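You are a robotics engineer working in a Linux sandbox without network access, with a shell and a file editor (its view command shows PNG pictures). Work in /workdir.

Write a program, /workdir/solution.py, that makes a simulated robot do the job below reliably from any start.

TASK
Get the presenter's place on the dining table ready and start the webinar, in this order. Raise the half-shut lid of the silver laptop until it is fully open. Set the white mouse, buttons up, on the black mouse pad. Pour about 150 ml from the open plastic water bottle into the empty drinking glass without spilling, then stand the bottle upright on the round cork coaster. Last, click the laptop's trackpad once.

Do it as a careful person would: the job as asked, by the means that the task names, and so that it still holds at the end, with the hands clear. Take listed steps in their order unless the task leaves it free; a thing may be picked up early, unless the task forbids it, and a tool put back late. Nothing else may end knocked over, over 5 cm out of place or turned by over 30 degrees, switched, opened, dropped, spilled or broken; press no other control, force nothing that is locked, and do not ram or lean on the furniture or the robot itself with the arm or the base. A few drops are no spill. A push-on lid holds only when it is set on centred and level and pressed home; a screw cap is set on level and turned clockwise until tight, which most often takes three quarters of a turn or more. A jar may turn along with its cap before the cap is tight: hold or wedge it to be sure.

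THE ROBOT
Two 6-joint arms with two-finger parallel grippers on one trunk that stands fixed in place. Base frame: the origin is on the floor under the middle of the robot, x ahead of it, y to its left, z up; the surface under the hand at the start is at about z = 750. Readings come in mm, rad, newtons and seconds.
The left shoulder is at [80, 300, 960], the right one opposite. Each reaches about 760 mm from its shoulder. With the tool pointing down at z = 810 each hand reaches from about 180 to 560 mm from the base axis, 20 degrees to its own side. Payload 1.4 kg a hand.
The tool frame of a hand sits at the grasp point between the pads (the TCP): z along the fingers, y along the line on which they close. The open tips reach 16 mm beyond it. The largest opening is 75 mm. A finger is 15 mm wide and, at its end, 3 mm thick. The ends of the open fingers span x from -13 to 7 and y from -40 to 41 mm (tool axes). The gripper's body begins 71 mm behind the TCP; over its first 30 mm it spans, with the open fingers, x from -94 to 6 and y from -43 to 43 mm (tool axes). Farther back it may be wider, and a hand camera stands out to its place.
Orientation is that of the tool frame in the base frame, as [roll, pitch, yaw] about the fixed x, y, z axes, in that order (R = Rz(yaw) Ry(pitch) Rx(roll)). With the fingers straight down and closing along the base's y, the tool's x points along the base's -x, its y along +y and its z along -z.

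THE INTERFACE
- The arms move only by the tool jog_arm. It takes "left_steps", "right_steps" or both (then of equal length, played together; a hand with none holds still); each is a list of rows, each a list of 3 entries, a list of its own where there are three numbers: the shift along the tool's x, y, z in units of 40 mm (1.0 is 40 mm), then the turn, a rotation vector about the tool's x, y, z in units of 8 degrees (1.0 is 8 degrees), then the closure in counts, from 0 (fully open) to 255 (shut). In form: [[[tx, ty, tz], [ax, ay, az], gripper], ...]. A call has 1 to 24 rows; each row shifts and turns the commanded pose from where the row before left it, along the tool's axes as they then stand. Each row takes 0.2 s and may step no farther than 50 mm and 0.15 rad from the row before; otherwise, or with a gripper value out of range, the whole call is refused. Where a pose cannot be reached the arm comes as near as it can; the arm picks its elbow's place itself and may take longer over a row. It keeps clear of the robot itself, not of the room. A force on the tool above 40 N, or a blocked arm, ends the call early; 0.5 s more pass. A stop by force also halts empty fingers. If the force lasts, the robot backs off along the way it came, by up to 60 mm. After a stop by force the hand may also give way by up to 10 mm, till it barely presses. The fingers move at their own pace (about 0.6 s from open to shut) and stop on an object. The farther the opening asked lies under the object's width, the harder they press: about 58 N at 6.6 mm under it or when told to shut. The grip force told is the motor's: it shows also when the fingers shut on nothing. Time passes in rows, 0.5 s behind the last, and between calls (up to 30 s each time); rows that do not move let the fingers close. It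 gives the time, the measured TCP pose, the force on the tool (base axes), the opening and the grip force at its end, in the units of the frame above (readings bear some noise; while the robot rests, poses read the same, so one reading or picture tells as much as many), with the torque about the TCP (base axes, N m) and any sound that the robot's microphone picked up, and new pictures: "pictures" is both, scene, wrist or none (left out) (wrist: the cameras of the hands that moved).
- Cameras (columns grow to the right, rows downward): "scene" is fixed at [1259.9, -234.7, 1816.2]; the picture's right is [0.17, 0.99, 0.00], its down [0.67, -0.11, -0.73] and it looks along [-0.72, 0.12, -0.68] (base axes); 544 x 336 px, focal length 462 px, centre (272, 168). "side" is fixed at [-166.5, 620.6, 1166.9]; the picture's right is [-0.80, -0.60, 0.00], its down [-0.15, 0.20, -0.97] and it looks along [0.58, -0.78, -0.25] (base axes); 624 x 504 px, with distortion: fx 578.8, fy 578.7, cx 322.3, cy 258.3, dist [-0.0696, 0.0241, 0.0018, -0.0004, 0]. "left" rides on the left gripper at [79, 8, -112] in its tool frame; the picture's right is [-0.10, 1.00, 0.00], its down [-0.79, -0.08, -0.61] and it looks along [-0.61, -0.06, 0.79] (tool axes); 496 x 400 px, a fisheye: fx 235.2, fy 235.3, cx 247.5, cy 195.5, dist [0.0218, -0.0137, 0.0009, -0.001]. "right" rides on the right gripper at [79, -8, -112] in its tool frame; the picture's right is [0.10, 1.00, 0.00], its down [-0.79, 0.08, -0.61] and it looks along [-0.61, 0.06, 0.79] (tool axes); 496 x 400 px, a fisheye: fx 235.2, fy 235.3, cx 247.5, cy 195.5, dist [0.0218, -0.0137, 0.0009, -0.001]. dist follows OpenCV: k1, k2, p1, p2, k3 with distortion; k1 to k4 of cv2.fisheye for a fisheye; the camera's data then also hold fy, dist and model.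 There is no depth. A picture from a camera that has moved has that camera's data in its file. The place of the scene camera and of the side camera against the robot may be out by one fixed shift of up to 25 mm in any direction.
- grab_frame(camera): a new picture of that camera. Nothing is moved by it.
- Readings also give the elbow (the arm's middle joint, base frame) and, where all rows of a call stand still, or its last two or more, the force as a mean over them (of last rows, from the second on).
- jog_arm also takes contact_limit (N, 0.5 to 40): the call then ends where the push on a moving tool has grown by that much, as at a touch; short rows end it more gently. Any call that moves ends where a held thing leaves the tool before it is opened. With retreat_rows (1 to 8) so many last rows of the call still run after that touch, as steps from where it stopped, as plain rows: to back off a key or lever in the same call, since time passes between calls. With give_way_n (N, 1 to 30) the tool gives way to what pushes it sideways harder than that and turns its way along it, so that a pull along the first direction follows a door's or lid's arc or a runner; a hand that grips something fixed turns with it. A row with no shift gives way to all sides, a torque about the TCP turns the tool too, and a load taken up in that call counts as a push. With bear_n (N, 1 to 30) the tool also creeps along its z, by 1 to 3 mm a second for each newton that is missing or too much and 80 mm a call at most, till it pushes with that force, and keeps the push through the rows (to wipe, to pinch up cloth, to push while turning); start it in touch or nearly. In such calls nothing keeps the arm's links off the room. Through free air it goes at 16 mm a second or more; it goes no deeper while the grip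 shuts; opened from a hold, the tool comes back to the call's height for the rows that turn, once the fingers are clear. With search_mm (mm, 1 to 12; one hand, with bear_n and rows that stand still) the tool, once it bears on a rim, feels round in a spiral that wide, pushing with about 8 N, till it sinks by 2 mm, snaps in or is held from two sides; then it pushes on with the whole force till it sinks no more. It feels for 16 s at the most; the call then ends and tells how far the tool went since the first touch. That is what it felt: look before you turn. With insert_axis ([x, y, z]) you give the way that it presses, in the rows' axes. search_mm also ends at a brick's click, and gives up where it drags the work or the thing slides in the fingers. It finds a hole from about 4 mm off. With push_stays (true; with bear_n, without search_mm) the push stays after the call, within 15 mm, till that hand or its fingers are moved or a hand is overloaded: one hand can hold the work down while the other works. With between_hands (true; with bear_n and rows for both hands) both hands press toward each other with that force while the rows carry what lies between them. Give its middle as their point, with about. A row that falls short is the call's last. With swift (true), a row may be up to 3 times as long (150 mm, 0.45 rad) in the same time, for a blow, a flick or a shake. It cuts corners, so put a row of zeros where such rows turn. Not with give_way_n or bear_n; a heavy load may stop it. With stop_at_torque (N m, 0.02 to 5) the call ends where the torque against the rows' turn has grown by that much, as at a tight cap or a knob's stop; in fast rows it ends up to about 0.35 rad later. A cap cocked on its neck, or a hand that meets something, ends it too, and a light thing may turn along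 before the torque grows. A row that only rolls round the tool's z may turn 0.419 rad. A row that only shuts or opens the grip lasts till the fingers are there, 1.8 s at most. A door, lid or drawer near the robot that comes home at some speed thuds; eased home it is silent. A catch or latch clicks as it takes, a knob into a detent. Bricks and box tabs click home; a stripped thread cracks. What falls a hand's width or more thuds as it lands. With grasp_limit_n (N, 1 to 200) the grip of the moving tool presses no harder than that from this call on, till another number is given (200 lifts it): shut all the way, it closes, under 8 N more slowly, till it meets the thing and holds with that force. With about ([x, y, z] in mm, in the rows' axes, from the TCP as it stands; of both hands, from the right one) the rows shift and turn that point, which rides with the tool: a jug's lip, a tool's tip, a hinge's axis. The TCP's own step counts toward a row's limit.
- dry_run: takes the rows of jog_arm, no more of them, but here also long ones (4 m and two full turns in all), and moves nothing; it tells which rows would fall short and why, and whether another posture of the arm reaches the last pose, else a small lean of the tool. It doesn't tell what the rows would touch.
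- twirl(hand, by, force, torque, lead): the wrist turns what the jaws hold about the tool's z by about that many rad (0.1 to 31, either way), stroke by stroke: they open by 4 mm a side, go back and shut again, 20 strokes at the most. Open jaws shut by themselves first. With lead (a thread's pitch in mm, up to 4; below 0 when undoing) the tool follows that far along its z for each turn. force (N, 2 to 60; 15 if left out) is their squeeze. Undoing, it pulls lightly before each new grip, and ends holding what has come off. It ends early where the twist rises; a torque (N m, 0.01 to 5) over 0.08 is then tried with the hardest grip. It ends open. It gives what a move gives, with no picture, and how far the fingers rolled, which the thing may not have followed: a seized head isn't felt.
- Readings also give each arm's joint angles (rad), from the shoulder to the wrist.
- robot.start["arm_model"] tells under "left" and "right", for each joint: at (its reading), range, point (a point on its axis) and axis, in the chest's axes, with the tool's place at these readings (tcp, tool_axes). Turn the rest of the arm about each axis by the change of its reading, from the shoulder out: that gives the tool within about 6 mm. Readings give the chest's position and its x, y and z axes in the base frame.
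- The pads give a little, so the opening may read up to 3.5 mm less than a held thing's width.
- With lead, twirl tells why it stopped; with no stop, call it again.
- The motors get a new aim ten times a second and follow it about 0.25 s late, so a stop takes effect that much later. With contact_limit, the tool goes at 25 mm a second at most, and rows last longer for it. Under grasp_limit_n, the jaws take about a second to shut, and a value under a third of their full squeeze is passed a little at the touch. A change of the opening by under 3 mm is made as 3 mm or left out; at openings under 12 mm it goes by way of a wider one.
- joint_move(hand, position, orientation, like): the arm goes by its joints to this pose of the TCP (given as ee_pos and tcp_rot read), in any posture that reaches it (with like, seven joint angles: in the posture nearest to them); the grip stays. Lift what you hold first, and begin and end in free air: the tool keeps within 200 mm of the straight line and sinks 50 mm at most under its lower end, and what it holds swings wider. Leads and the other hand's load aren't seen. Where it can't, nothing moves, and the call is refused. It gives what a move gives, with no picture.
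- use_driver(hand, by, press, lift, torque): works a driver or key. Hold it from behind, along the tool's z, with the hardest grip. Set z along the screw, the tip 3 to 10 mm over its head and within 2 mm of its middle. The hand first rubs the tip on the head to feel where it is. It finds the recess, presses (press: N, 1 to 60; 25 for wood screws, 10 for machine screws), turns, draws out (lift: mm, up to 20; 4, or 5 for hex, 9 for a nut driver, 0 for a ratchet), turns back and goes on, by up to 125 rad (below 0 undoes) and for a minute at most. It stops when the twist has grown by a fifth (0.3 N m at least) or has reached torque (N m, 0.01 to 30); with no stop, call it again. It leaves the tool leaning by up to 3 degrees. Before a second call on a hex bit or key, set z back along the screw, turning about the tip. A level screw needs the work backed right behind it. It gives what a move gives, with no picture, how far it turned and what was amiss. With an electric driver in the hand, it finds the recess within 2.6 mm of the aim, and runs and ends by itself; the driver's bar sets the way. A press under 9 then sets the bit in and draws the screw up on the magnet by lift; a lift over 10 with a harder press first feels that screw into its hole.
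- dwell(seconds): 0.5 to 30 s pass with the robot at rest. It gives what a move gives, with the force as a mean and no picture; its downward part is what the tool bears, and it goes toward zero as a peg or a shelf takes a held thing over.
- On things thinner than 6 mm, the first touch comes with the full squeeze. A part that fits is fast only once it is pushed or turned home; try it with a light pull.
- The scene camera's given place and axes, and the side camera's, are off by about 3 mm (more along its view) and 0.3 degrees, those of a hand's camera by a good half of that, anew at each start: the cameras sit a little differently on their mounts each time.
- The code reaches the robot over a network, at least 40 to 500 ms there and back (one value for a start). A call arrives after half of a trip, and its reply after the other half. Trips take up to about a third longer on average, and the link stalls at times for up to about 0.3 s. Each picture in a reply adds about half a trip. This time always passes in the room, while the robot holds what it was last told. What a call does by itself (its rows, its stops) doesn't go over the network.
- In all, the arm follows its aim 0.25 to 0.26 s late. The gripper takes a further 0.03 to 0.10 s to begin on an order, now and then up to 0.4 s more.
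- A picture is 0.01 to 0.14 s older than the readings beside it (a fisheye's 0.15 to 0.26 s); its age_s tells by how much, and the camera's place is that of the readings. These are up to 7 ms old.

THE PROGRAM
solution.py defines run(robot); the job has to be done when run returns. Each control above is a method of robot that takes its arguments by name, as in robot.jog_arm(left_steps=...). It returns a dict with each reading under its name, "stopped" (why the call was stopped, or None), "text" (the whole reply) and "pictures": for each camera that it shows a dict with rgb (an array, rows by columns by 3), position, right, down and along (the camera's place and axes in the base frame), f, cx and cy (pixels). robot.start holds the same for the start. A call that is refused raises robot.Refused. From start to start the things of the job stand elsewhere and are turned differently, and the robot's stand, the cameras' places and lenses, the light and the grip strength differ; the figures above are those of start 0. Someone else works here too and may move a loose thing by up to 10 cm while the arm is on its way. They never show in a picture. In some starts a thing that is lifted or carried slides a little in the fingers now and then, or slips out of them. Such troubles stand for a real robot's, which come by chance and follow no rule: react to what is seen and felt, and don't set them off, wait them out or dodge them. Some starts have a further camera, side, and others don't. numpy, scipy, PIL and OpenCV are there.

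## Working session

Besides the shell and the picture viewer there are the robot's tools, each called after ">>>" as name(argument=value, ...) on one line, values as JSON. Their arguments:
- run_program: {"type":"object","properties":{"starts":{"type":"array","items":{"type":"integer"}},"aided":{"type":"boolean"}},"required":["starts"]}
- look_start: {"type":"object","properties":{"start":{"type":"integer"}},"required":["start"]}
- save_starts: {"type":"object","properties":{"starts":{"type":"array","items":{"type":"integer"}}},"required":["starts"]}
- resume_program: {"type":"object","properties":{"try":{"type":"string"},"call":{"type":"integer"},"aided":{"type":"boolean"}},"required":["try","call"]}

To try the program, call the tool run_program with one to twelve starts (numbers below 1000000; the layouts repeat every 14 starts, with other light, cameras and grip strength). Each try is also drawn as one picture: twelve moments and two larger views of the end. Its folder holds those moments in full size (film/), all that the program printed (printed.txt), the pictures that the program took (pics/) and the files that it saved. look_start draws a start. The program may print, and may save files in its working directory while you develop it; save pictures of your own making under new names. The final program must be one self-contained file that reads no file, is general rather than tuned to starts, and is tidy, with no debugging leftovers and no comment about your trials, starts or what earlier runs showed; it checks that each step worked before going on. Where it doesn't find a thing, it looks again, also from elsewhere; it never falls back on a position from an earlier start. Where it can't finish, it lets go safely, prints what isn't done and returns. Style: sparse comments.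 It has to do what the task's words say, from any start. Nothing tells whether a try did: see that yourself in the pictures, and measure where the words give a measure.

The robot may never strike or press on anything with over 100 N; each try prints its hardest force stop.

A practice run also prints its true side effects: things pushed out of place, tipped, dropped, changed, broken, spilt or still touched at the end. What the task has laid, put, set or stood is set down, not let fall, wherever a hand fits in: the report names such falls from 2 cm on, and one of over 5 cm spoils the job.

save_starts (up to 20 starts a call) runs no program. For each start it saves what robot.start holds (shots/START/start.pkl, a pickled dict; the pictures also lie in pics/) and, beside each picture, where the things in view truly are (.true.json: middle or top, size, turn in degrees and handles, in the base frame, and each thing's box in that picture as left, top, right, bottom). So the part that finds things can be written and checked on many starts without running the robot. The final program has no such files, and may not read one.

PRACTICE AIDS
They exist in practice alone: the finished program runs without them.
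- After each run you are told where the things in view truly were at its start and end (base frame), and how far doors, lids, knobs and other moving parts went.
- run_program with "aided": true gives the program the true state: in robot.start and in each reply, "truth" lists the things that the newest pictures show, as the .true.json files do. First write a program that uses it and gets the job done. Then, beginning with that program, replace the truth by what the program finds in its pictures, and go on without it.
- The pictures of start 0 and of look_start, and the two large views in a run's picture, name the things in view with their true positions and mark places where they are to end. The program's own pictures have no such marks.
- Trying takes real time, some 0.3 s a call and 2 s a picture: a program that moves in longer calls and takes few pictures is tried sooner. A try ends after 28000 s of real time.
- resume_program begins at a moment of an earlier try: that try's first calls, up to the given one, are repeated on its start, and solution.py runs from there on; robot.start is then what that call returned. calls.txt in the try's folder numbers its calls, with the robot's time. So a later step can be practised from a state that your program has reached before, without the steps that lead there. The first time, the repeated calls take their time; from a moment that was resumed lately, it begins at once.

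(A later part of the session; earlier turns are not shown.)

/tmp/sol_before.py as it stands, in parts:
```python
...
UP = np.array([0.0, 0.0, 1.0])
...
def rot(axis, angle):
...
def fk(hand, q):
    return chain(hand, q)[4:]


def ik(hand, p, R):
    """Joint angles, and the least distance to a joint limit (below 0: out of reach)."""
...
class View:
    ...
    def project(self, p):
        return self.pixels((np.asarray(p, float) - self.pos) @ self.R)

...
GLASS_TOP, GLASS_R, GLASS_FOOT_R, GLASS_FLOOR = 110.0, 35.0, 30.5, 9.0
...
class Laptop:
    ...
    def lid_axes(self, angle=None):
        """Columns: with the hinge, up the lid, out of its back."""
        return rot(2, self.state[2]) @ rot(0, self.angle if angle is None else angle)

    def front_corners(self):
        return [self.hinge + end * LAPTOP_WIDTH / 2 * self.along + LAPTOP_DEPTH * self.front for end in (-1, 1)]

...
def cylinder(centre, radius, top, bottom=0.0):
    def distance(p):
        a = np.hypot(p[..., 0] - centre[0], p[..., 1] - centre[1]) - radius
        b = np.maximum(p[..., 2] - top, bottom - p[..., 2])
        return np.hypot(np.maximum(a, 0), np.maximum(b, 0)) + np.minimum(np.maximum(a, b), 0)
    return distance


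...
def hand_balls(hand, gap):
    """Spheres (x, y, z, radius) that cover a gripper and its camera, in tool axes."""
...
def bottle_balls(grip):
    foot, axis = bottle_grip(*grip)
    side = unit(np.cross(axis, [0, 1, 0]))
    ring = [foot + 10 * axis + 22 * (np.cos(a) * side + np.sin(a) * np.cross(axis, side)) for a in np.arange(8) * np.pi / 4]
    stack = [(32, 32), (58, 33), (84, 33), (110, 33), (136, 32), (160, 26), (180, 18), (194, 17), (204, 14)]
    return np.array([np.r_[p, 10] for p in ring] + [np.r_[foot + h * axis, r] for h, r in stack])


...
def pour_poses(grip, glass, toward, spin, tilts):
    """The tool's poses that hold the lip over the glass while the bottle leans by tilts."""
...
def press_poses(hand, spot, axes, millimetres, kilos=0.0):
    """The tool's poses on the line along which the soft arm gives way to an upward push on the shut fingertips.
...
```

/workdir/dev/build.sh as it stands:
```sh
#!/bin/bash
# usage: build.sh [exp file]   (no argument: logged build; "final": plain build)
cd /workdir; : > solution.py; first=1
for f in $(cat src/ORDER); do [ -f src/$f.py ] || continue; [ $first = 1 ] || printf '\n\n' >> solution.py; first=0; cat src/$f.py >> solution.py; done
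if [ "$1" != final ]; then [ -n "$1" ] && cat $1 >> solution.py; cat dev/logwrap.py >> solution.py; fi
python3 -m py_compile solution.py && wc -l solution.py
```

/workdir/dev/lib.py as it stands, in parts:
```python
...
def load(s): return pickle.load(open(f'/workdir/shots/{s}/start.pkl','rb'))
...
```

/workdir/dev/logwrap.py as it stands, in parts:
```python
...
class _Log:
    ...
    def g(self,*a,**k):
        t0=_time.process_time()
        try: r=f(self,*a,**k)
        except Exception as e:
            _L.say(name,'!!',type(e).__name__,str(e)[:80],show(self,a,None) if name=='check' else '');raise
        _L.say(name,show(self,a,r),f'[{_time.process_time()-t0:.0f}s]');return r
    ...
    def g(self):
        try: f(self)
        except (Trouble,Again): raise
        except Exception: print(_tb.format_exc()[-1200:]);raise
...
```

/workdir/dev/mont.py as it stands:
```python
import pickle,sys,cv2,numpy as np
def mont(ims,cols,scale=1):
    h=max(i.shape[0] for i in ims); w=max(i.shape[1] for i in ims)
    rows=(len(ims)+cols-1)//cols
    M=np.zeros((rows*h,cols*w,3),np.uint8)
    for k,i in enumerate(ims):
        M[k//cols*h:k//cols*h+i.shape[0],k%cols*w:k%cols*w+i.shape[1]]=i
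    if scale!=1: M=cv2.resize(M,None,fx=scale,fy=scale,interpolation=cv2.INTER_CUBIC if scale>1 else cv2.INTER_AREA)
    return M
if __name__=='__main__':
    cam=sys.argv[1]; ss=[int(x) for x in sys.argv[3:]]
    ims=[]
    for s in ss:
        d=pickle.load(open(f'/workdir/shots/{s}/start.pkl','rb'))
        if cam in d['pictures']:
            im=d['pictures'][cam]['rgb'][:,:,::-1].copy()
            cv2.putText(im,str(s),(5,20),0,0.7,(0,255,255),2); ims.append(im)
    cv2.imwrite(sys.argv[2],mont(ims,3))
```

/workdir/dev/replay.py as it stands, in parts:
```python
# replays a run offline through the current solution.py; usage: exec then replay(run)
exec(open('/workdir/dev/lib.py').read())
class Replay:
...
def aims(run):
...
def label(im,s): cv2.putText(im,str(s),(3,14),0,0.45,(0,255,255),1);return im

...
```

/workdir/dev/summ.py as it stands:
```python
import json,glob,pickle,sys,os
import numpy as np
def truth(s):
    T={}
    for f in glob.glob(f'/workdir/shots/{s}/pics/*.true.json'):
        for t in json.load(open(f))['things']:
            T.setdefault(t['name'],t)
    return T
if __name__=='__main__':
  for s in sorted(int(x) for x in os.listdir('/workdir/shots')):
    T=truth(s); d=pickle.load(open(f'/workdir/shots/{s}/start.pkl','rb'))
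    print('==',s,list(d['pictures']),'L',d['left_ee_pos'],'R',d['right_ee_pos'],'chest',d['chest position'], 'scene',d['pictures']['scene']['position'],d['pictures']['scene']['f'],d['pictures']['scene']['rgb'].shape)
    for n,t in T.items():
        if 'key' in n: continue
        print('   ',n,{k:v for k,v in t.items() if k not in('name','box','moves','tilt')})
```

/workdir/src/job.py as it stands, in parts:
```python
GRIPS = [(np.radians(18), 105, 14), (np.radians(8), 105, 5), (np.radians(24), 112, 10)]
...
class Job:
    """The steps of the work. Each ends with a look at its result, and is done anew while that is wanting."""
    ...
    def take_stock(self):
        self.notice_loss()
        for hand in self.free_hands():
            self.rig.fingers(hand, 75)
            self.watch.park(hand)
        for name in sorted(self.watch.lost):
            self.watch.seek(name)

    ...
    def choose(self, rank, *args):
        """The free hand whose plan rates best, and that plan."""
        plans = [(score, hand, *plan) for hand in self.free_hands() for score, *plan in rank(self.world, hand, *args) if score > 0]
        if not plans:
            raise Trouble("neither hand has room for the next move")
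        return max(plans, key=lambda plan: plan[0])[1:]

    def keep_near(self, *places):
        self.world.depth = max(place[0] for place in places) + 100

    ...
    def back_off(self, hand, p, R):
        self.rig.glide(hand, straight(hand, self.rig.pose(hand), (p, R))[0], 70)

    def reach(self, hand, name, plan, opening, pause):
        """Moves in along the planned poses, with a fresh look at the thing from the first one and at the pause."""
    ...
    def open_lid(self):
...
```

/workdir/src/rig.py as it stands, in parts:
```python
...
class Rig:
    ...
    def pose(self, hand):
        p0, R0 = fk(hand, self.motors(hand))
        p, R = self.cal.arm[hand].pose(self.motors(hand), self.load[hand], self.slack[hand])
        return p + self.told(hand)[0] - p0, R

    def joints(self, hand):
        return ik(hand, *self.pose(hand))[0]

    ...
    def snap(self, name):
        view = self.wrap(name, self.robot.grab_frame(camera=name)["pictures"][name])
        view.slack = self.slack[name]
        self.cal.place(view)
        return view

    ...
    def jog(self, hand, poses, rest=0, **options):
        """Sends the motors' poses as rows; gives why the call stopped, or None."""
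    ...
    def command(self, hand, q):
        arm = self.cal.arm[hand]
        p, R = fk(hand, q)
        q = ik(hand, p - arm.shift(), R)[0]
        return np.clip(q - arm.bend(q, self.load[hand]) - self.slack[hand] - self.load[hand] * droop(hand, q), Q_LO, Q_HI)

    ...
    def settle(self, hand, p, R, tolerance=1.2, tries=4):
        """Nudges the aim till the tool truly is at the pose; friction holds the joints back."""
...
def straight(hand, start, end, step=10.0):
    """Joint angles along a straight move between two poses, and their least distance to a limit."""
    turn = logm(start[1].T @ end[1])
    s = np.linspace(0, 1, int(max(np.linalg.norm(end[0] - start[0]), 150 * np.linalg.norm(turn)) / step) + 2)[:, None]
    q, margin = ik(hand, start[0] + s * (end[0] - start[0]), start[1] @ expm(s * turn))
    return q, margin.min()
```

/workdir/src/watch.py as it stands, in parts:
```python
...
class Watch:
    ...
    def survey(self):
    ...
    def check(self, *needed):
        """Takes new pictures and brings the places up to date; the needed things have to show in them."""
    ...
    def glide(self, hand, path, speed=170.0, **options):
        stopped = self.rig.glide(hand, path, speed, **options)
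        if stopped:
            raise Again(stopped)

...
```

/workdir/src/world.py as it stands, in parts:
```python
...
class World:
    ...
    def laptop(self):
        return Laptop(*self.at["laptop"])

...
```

```bash
cd /workdir && export OMP_NUM_THREADS=1 OPENBLAS_NUM_THREADS=1 && cat > dev/p1.py <<'E'
exec(open('/workdir/dev/lib.py').read())
glass=np.array([0,0,750.]);g=cylinder(glass,GLASS_R,860)
for grip in GRIPS+[(np.radians(18),98,14),(np.radians(20),116,20)]:
    print(np.degrees(grip[0]).round(),grip[1:])
    for spin in (-30,-45,-60,-75,-90,-105,-120):
        T=np.arange(0,111,10);P,R=pour_poses(grip,glass,0,np.radians(spin),np.radians(T));o=[]
        for B in (hand_balls('right',62),bottle_balls(grip)):
            C=P[:,None]+B[:,:3]@np.swapaxes(R,1,2);d=g(C)-B[:,3];o.append(d.min(1).round().astype(int))
            if len(o)==1: w=B[d[8].argmin()]
        print('  ',spin,*o,w)
E
python3 dev/p1.py; grep -h plan_pour runs/02[5678]*/trace.txt | awk '{print $3,$4,$5}' | sed 's/cost//' | awk '{print $NF}' | sort | uniq -c
python3 - <<'E'
exec(open('/workdir/dev/replay.py').read())
for run in sorted(os.path.basename(p) for p in glob.glob('runs/02[5678]_*')):
    u=[int(l.split()[0]) for l in open(f'runs/{run}/trace.txt') if ' update ' in l]
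    if not u: continue
    A=[a for a in aims(run) if u[0]-2<a[0]<u[-1]-2];sp=[l.split(']')[0].split()[-1] for l in open(f'runs/{run}/trace.txt') if 'plan_pour' in l]
    lag=np.array([ik(h,*aim)[0]-ik(h,*told)[0] for n,h,aim,told,r,k in A])
    print(run[9:],sp[-1],max(len(k[h+'_steps']) for n,h,aim,told,r,k in A),np.abs(lag[1:]-lag[1]).max(0).round(2).tolist(),end=' | ')
E
```

```text
18.0 (105, 14)
   -30 [25 31 38 45 50 44 37 26 26 26 28 29] [28 37 43 44 37 26 12 10 14 18 21 23] [-84.  39. -66.  13.]
   -45 [20 26 33 40 43 37 26 15 15 15 17 19] [28 37 43 44 37 26 12 10 14 18 21 23] [-84.  39. -66.  13.]
   -60 [20 26 33 36 35 28 15  3  3  4  7  9] [28 37 43 44 37 26 12 10 14 18 21 23] [-84.  39. -66.  13.]
   -75 [24 29 32 34 29 18  2 -9 -8 -6 -3  0] [28 37 43 44 37 26 12 10 14 18 21 23] [-84.  39. -66.  13.]
   -90 [ 27  29  28  26  21   9  -9 -16 -17 -14 -11  -7] [28 37 43 44 37 26 12 10 14 18 21 23] [-84.  39. -66.  13.]
   -105 [ 27  25  22  15  11  -3 -18 -20 -22 -21 -16 -11] [28 37 43 44 37 26 12 10 14 18 21 23] [-84.  39. -66.  13.]
   -120 [ 26  24  15   6   5 -10 -21 -27 -27 -24 -18 -13] [28 37 43 44 37 26 12 10 14 18 21 23] [-79.  32. -80.  17.]
8.0 (105, 5)
   -30 [34 39 44 48 53 55 52 51 51 52 53 53] [28 37 43 44 37 26 12 10 14 18 21 23] [-84.  39. -66.  13.]
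   -45 [28 33 38 43 48 47 46 40 40 40 42 43] [28 37 43 44 37 26 12 10 14 18 21 23] [-84.  39. -66.  13.]
   -60 [26 31 35 40 43 38 35 27 28 29 30 32] [28 37 43 44 37 26 12 10 14 18 21 23] [-84.  39. -66.  13.]
   -75 [27 32 34 37 35 29 21 15 16 17 19 22] [28 37 43 44 37 26 12 10 14 18 21 23] [-84.  39. -66.  13.]
   -90 [28 30 31 30 26 18  5  4  6  8 11 13] [28 37 43 44 37 26 12 10 14 18 21 23] [-84.  39. -66.  13.]
   -105 [ 25  23  20  18  12   3 -10  -9  -5  -1   3   7] [28 37 43 44 37 26 12 10 14 18 21 23] [-84.  39. -66.  13.]
   -120 [ 22  17   9   3  -2  -6 -19 -23 -18 -12  -5   1] [28 37 43 44 37 26 12 10 14 18 21 23] [-84.  39. -66.  13.]
24.0 (112, 10)
   -30 [32 37 41 46 49 41 34 21 20 19 19 19] [28 37 43 44 37 26 12 10 14 18 21 23] [-84.  39. -66.  13.]
   -45 [27 31 36 41 42 33 23 11  8  8  8  9] [28 37 43 44 37 26 12 10 14 18 21 23] [-84.  39. -66.  13.]
   -60 [25 30 34 36 35 25 10  1 -2 -3 -2 -1] [28 37 43 44 37 26 12 10 14 18 21 23] [-84.  39. -66.  13.]
   -75 [ 27  31  34  34  29  15  -1  -7 -10 -11 -11  -9] [28 37 43 44 37 26 12 10 14 18 21 23] [-84.  39. -66.  13.]
   -90 [ 32  34  32  27  21   6  -9 -14 -16 -17 -16 -15] [28 37 43 44 37 26 12 10 14 18 21 23] [-84.  39. -66.  13.]
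   -105 [ 34  34  28  19   9  -5 -13 -22 -20 -21 -21 -19] [28 37 43 44 37 26 12 10 14 18 21 23] [-79.  32. -80.  17.]
   -120 [ 35  32  25  12  -1  -8 -21 -25 -24 -26 -25 -24] [28 37 43 44 37 26 12 10 14 18 21 23] [-79.  32. -80.  17.]
18.0 (98, 14)
   -30 [23 31 40 48 53 48 36 26 27 28 30 32] [28 37 43 44 37 26 12 10 14 18 21 23] [-84.  39. -66.  13.]
   -45 [18 26 35 43 44 40 25 15 16 18 20 23] [28 37 43 44 37 26 12 10 14 18 21 23] [-84.  39. -66.  13.]
   -60 [17 26 33 39 37 31 13  4  5  7 10 13] [28 37 43 44 37 26 12 10 14 18 21 23] [-84.  39. -66.  13.]
   -75 [21 27 32 35 29 19  3 -8 -5 -2  1  5] [28 37 43 44 37 26 12 10 14 18 21 23] [-84.  39. -66.  13.]
   -90 [ 22  26  26  27  20   9  -4 -17 -13  -9  -5  -1] [28 37 43 44 37 26 12 10 14 18 21 23] [-84.  39. -66.  13.]
   -105 [ 21  20  18  15   9   2 -13 -23 -20 -14  -9  -5] [28 37 43 44 37 26 12 10 14 18 21 23] [-84.  39. -66.  13.]
   -120 [ 20  18  10   6   3  -8 -18 -27 -23 -17 -11  -6] [28 37 43 44 37 26 12 10 14 18 21 23] [-84.  39. -66.  13.]
20.0 (116, 20)
   -30 [25 28 32 36 40 34 29 19 17 16 17 17] [28 37 43 44 37 26 12 10 14 18 21 23] [-84.  39. -66.  13.]
   -45 [23 25 28 33 35 27 18  8  6  5  6  7] [28 37 43 44 37 26 12 10 14 18 21 23] [-84.  39. -66.  13.]
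   -60 [23 26 29 31 29 20  7 -1 -3 -5 -4 -2] [28 37 43 44 37 26 12 10 14 18 21 23] [-84.  39. -66.  13.]
   -75 [ 28  31  32  30  26  11  -4  -8 -11 -12 -11 -10] [28 37 43 44 37 26 12 10 14 18 21 23] [-84.  39. -66.  13.]
   -90 [ 34  34  31  25  19   3  -9 -15 -16 -17 -16 -15] [28 37 43 44 37 26 12 10 14 18 21 23] [-84.  39. -66.  13.]
   -105 [ 36  34  28  18   8  -5 -12 -22 -19 -21 -20 -18] [28 37 43 44 37 26 12 10 14 18 21 23] [-79.  32. -80.  17.]
   -120 [ 37  34  25  13   1  -7 -21 -23 -23 -24 -24 -22] [28 37 43 44 37 26 12 10 14 18 21 23] [-79.  32. -80.  17.]
     10 -30.]
     15 -45.]
      3 -60.]
      1 -75.]
      5 45.]
      1 there
43 -75. 4 [0.0, 0.03, 0.02, 0.04, 0.01, 0.01] | 44 45. 4 [0.0, 0.0, 0.02, 0.04, 0.03, 0.01] | 46 -45. 4 [0.01, 0.02, 0.02, 0.04, 0.03, 0.02] | 56 -30. 5 [0.01, 0.01, 0.01, 0.05, 0.05, 0.01] | 59 -30. 3 [0.0, 0.01, 0.02, 0.04, 0.04, 0.01] | 61 -30. 3 [0.01, 0.01, 0.01, 0.06, 0.04, 0.01] | 64 -30. 3 [0.0, 0.02, 0.03, 0.04, 0.04, 0.01] | 66 45. 3 [0.0, 0.03, 0.01, 0.04, 0.03, 0.01] | 101 -45. 4 [0.01, 0.02, 0.02, 0.04, 0.03, 0.01] | 102 -45. 3 [0.01, 0.01, 0.02, 0.03, 0.03, 0.01] | 103 -45. 4 [0.01, 0.02, 0.01, 0.03, 0.04, 0.01] | 105 -45. 7 [0.0, 0.03, 0.01, 0.02, 0.03, 0.01] | 106 -30. 3 [0.01, 0.0, 0.01, 0.03, 0.03, 0.01] | 107 -45. 3 [0.01, 0.02, 0.01, 0.05, 0.04, 0.01] | 108 45. 3 [0.01, 0.01, 0.02, 0.06, 0.03, 0.01] | 109 -45. 3 [0.01, 0.02, 0.02, 0.05, 0.04, 0.01] | 100 45. 3 [0.0, 0.01, 0.02, 0.05, 0.03, 0.01] | 104 -45. 3 [0.01, 0.02, 0.02, 0.05, 0.04, 0.01] | 106 -45. 4 [0.0, 0.02, 0.01, 0.04, 0.03, 0.01] | 110 -45. 3 [0.01, 0.01, 0.02, 0.06, 0.03, 0.01] | 111 -45. 4 [0.0, 0.01, 0.01, 0.06, 0.03, 0.01] | 112 -30. 3 [0.01, 0.02, 0.02, 0.05, 0.05, 0.01] | 113 -60. 4 [0.0, 0.03, 0.02, 0.05, 0.02, 0.02] | 114 45. 5 [0.01,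 0.01, 0.02, 0.06, 0.03, 0.01] | 115 -45. 3 [0.01, 0.01, 0.02, 0.05, 0.03, 0.01] | 116 -45. 3 [0.0, 0.02, 0.01, 0.03, 0.04, 0.01] | 117 -45. 4 [0.01, 0.02, 0.01, 0.03, 0.04, 0.01] | 118 -45. 4 [0.01, 0.01, 0.03, 0.02, 0.03, 0.01] | 119 -60. 14 [0.03, 0.09, 0.08, 0.26, 0.04, 0.07] | 120 -30. 4 [0.0, 0.01, 0.02, 0.05, 0.04, 0.01] | 121 -30. 4 [0.01, 0.01, 0.03, 0.06, 0.04, 0.01] | 
```

```bash
cd /workdir && cat dev/slides.py; cat exp/e12.py; ls runs | grep -E '^02[1-4]' | tr '\n' ' '; tail -5 runs/024_*/printed.txt | cut -c1-200 | head -60
```

```text
exec(open('/workdir/dev/replay.py').read())
ims=[]
for run in sys.argv[1:]:
    log=pickle.load(open(f'/workdir/runs/{run}/log.pkl','rb'));L=None
    for n,(name,k,r) in enumerate(log):
        t=tr(r).get('laptop lid')
        if t: L=laptop_from(t)
        p=r.get('pictures',{}).get('left')
        if p and L:
            v=View(p,'left',np.zeros(6));u,w=np.meshgrid(np.arange(200.,-130,-1.3),np.arange(260.,10,-1.3))
            ims.append(label(cv2.remap(bgr(v),v.project(L.hinge+np.stack([u,w,0*u],-1)@L.lid_axes().T).astype(np.float32),None,cv2.INTER_CUBIC),f'{run[:3]} {n}'))
cv2.imwrite('view/b.png',mont(ims,6,1))

def run(robot):
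    job=Job(robot);job.watch.survey();job.open_lid();job.take_stock();g=job.rig;W=job.world;rng=np.random.default_rng(1)
    job.watch.check('laptop');job.keep_near(*W.laptop.front_corners())
    h,spot,best=job.choose(rank_presses);yaw=np.arctan2(*(spot-arm_base(h))[1::-1]);sign=np.sign(ik(h,spot,best)[0][5])
    job.reach(h,"laptop",lambda:press_poses(h,spot,best,[90,60,35]),0,1)
    def rows_for(s,ax,mm,kg):
        trim=g.trim(h,g.joints(h))
        return [fk(h,g.command(h,q)+trim) for q in ik(h,*press_poses(h,s,ax,mm,kg))[0]]
    mm=[14,8,4,0,-4,-8,-12,-16,-20,-24,-30];o=[]
    for m,row in zip(mm,rows_for(spot,best,mm,0)):
        a=g.aim[h];g.jog(h,[(a[0]+(row[0]-a[0])*f,a[1]@expm(f*logm(a[1].T@row[1]))) for f in (.5,1)],1)
        p,R=g.pose(h);tip=min((p+R@[x,y,15.5])[2] for x in(-5,7) for y in(-3,3))
        o.append(f"{m}:{tip-766:.1f}/{robot.T['trackpad'].get('now')}{'c'*(g.read.get('heard') or '').count('click')}")
    print(*o)
    V={'cur':([28,21,14,7,0,-7,-7,-7,-7],[0]*6+[.15,.45,.7]),
       'slow':([28,21,15,10,6,2,-2,-6,-6,-6,-6],[0]*8+[.15,.4,.6]),
       'hard':([28,21,14,7,0,-7,-7,-7],[0]*6+[.3,.6])}
    out={}
    for i in range(96):
        v=list(V)[i%3];dz=rng.uniform(-6,6);s=spot+rng.uniform(-1,1,3)*[8,8,0]+dz*UP
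        ax=rot(2,rng.uniform(-.1,.1))@best
        P,R=press_poses(h,s,ax,[60,35])
        g.glide(h,[g.joints(h),ik(h,P[0],R[0])[0]],100);g.settle(h,P[0],R[0],2,1)
        g.glide(h,straight(h,g.pose(h),(P[1],R[1]))[0],40,keep_trim=True);g.settle(h,P[1],R[1],tries=3)
        rows=rows_for(s,ax,*V[v]);st=g.jog(h,rows);n=(g.read.get('heard') or '').count('click')
        if not st: g.jog(h,rows[-2:-5:-1]+rows[1::-1])
        o=f"{n}{'s' if st else ''}{'+' if g.read.get('heard') and not st else ''}"
        out.setdefault(v,[]).append('.' if o=='1' else f'{o}({dz:.0f})')
    for k,v in out.items(): print(k,''.join(v))
    job.back_off(h,*(x[0] for x in press_poses(h,spot,best,[90])))
021_start43 022_start43 023_start43 024_start43 024_start54 tail: option used in invalid context -- 5
```

```bash
cd /workdir && cat > exp/e13.py <<'E'


def run(robot):
    job=Job(robot);job.watch.survey();job.open_lid();job.take_stock();g=job.rig;W=job.world;rng=np.random.default_rng(1)
    job.watch.check('laptop');job.keep_near(*W.laptop.front_corners())
    h,spot,best=job.choose(rank_presses)
    job.reach(h,"laptop",lambda:press_poses(h,spot,best,[90,60,35]),0,1)
    def rows_for(s,ax,mm,kg):
        trim=g.trim(h,g.joints(h))
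        return [fk(h,g.command(h,q)+trim) for q in ik(h,*press_poses(h,s,ax,mm,kg))[0]]
    def title():
        v=g.snap('scene');a,b=np.meshgrid(np.linspace(170,-70,160),np.linspace(222,170,36));L=W.laptop
        return cv2.remap(v.rgb[:,:,::-1].copy(),v.project(L.hinge+np.stack([a,b,0*a],-1)@L.lid_axes().T).astype(np.float32),None,cv2.INTER_CUBIC)
    out=[(None,0,'',title())]
    for i in range(40):
        dz=rng.uniform(-6,6);s=spot+rng.uniform(-1,1,3)*[8,8,0]+dz*UP
        ax=rot(2,rng.uniform(-.1,.1))@best
        P,R=press_poses(h,s,ax,[60,35])
        g.glide(h,[g.joints(h),ik(h,P[0],R[0])[0]],100);g.settle(h,P[0],R[0],2,1)
        g.glide(h,straight(h,g.pose(h),(P[1],R[1]))[0],40,keep_trim=True);g.settle(h,P[1],R[1],tries=3)
        rows=rows_for(s,ax,[28,21,15,10,6,2,-2,-6,-6,-6,-6],[0]*8+[.15,.4,.6]);st=g.jog(h,rows);n=(g.read.get('heard') or '').count('click')
        t1=title() if i<20 else None
        if not st: g.jog(h,rows[-2:-5:-1]+rows[1::-1])
        out.append((t1,dz,f"{n}{'s' if st else ''}{'+' if g.read.get('heard') and not st else ''}",title()))
    print(''.join(o[2] for o in out))
    import pickle;pickle.dump(out,open('titles.pkl','wb'))
    job.back_off(h,*(x[0] for x in press_poses(h,spot,best,[90])))
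E
dev/build.sh exp/e13.py
```

```text
1852 solution.py
```

>>> run_program(starts=[121], aided=true)

```text
start 121: the program ran to its end; ended at 669 s after 462 calls; force stops 0; side effects: none; picture: runs/029_start121/film.png
truly, at the start (base frame, mm): laptop lid middle [696.0, 111.0, 847.0], turned to 44.8 degrees (shut 0.0, open 105.0); computer mouse middle [427.0, -6.0, 764.0], turned -104.0 degrees; mouse pad middle [424.0, 202.0, 762.0], turned 0.0 degrees; water bottle middle [599.0, -141.0, 856.0], turned -99.0 degrees; drinking glass middle [402.0, -96.0, 805.0], turned 88.0 degrees; cork coaster middle [550.0, -287.0, 753.0], turned 76.0 degrees; trackpad middle [751.0, 209.0, 765.0], slid to -0.0 (shut 0.0, open 1.0); right arrow key middle [606.0, 215.0, 764.0], slid to -0.0 (shut 0.0, open 2.0); down arrow key middle [623.0, 205.0, 764.0], slid to -0.0 (shut 0.0, open 2.0); lid middle [650.0, -400.0, 756.0], turned 0.0 degrees; right mouse button middle [448.0, -27.0, 767.0], slid to -0.0 (shut 0.0, open 1.0); left mouse button middle [456.0, 3.0, 767.0], slid to -0.0 (shut 0.0, open 1.0); laptop middle [717.0, 149.0, 758.0], turned 151.0 degrees; slide clicker middle [650.0, -550.0, 759.0], turned 0.0 degrees; clicker back button middle [656.0, -550.0, 768.0], slid to -0.0 (shut 0.0, open 2.0); space key middle [732.0, 144.0, 764.0], slid to -0.0 (shut 0.0, open 2.0)
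truly, at the end (base frame, mm): laptop lid middle [638.0, 7.0, 868.0], turned to 109.1 degrees (shut 0.0, open 105.0); computer mouse middle [427.0, -6.0, 764.0], turned -104.0 degrees; mouse pad middle [424.0, 202.0, 762.0], turned 0.0 degrees; water bottle middle [599.0, -141.0, 856.0], turned -99.0 degrees; drinking glass middle [402.0, -96.0, 805.0], turned 88.0 degrees; cork coaster middle [550.0, -287.0, 753.0], turned 76.0 degrees; trackpad middle [751.0, 207.0, 766.0], slid to -0.0 (shut 0.0, open 1.0); space key middle [731.0, 142.0, 765.0], slid to -0.0 (shut 0.0, open 2.0); laptop middle [717.0, 146.0, 759.0], turned 150.0 degrees; V key middle [734.0, 118.0, 766.0], slid to -0.0 (shut 0.0, open 2.0); B key middle [718.0, 128.0, 765.0], slid to -0.0 (shut 0.0, open 2.0); C key middle [751.0, 109.0, 766.0], slid to -0.0 (shut 0.0, open 2.0); alt key middle [792.0, 108.0, 766.0], slid to -0.0 (shut 0.0, open 2.0); N key middle [701.0, 137.0, 765.0], slid to -0.0 (shut 0.0, open 2.0); X key middle [768.0, 99.0, 766.0], slid to -0.0 (shut 0.0, open 2.0); M key middle [684.0, 147.0, 765.0], slid to -0.0 (shut 0.0, open 2.0)
truly, parts that move: laptop lid turns from 0 (shut) to 105 (open) degrees: 44.8 at the start, 44.8 to 109.1 on the way, 109.1 at the end; trackpad slides from 0 (shut) to 1 (open) mm: -0 at the start, -0 to 1 on the way, -0 at the end; right arrow key slides from 0 (shut) to 2 (open) mm: -0 at the start, -0 to -0 on the way, -0 at the end; down arrow key slides from 0 (shut) to 2 (open) mm: -0 at the start, -0 to -0 on the way, -0 at the end; right mouse button slides from 0 (shut) to 1 (open) mm: -0 at the start, -0 to -0 on the way, -0 at the end; left mouse button slides from 0 (shut) to 1 (open) mm: -0 at the start, -0 to -0 on the way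, -0 at the end; clicker back button slides from 0 (shut) to 2 (open) mm: -0 at the start, -0 to -0 on the way, -0 at the end; space key slides from 0 (shut) to 2 (open) mm: -0 at the start, -0 to -0 on the way, -0 at the end
1111111111111111111111111111111111111111
```

```bash
cd /workdir && python3 - <<'E'
exec(open('/workdir/dev/lib.py').read())
o=pickle.load(open('runs/029_start121/titles.pkl','rb'));ims=[]
for k,(t1,dz,n,t2) in enumerate(o): ims.append(np.hstack([label(np.zeros((36,56,3),np.uint8),f'{k} {dz:.0f}'),t1 if t1 is not None else 0*t2,t2]))
ims+=[0*ims[0]]
cv2.imwrite('view/a.png',np.hstack([np.vstack(ims[:21]),np.vstack(ims[21:])]))
E
```

```text
Traceback (most recent call last):
  File "<stdin>", line 3, in <module>
NameError: name 'label' is not defined
```

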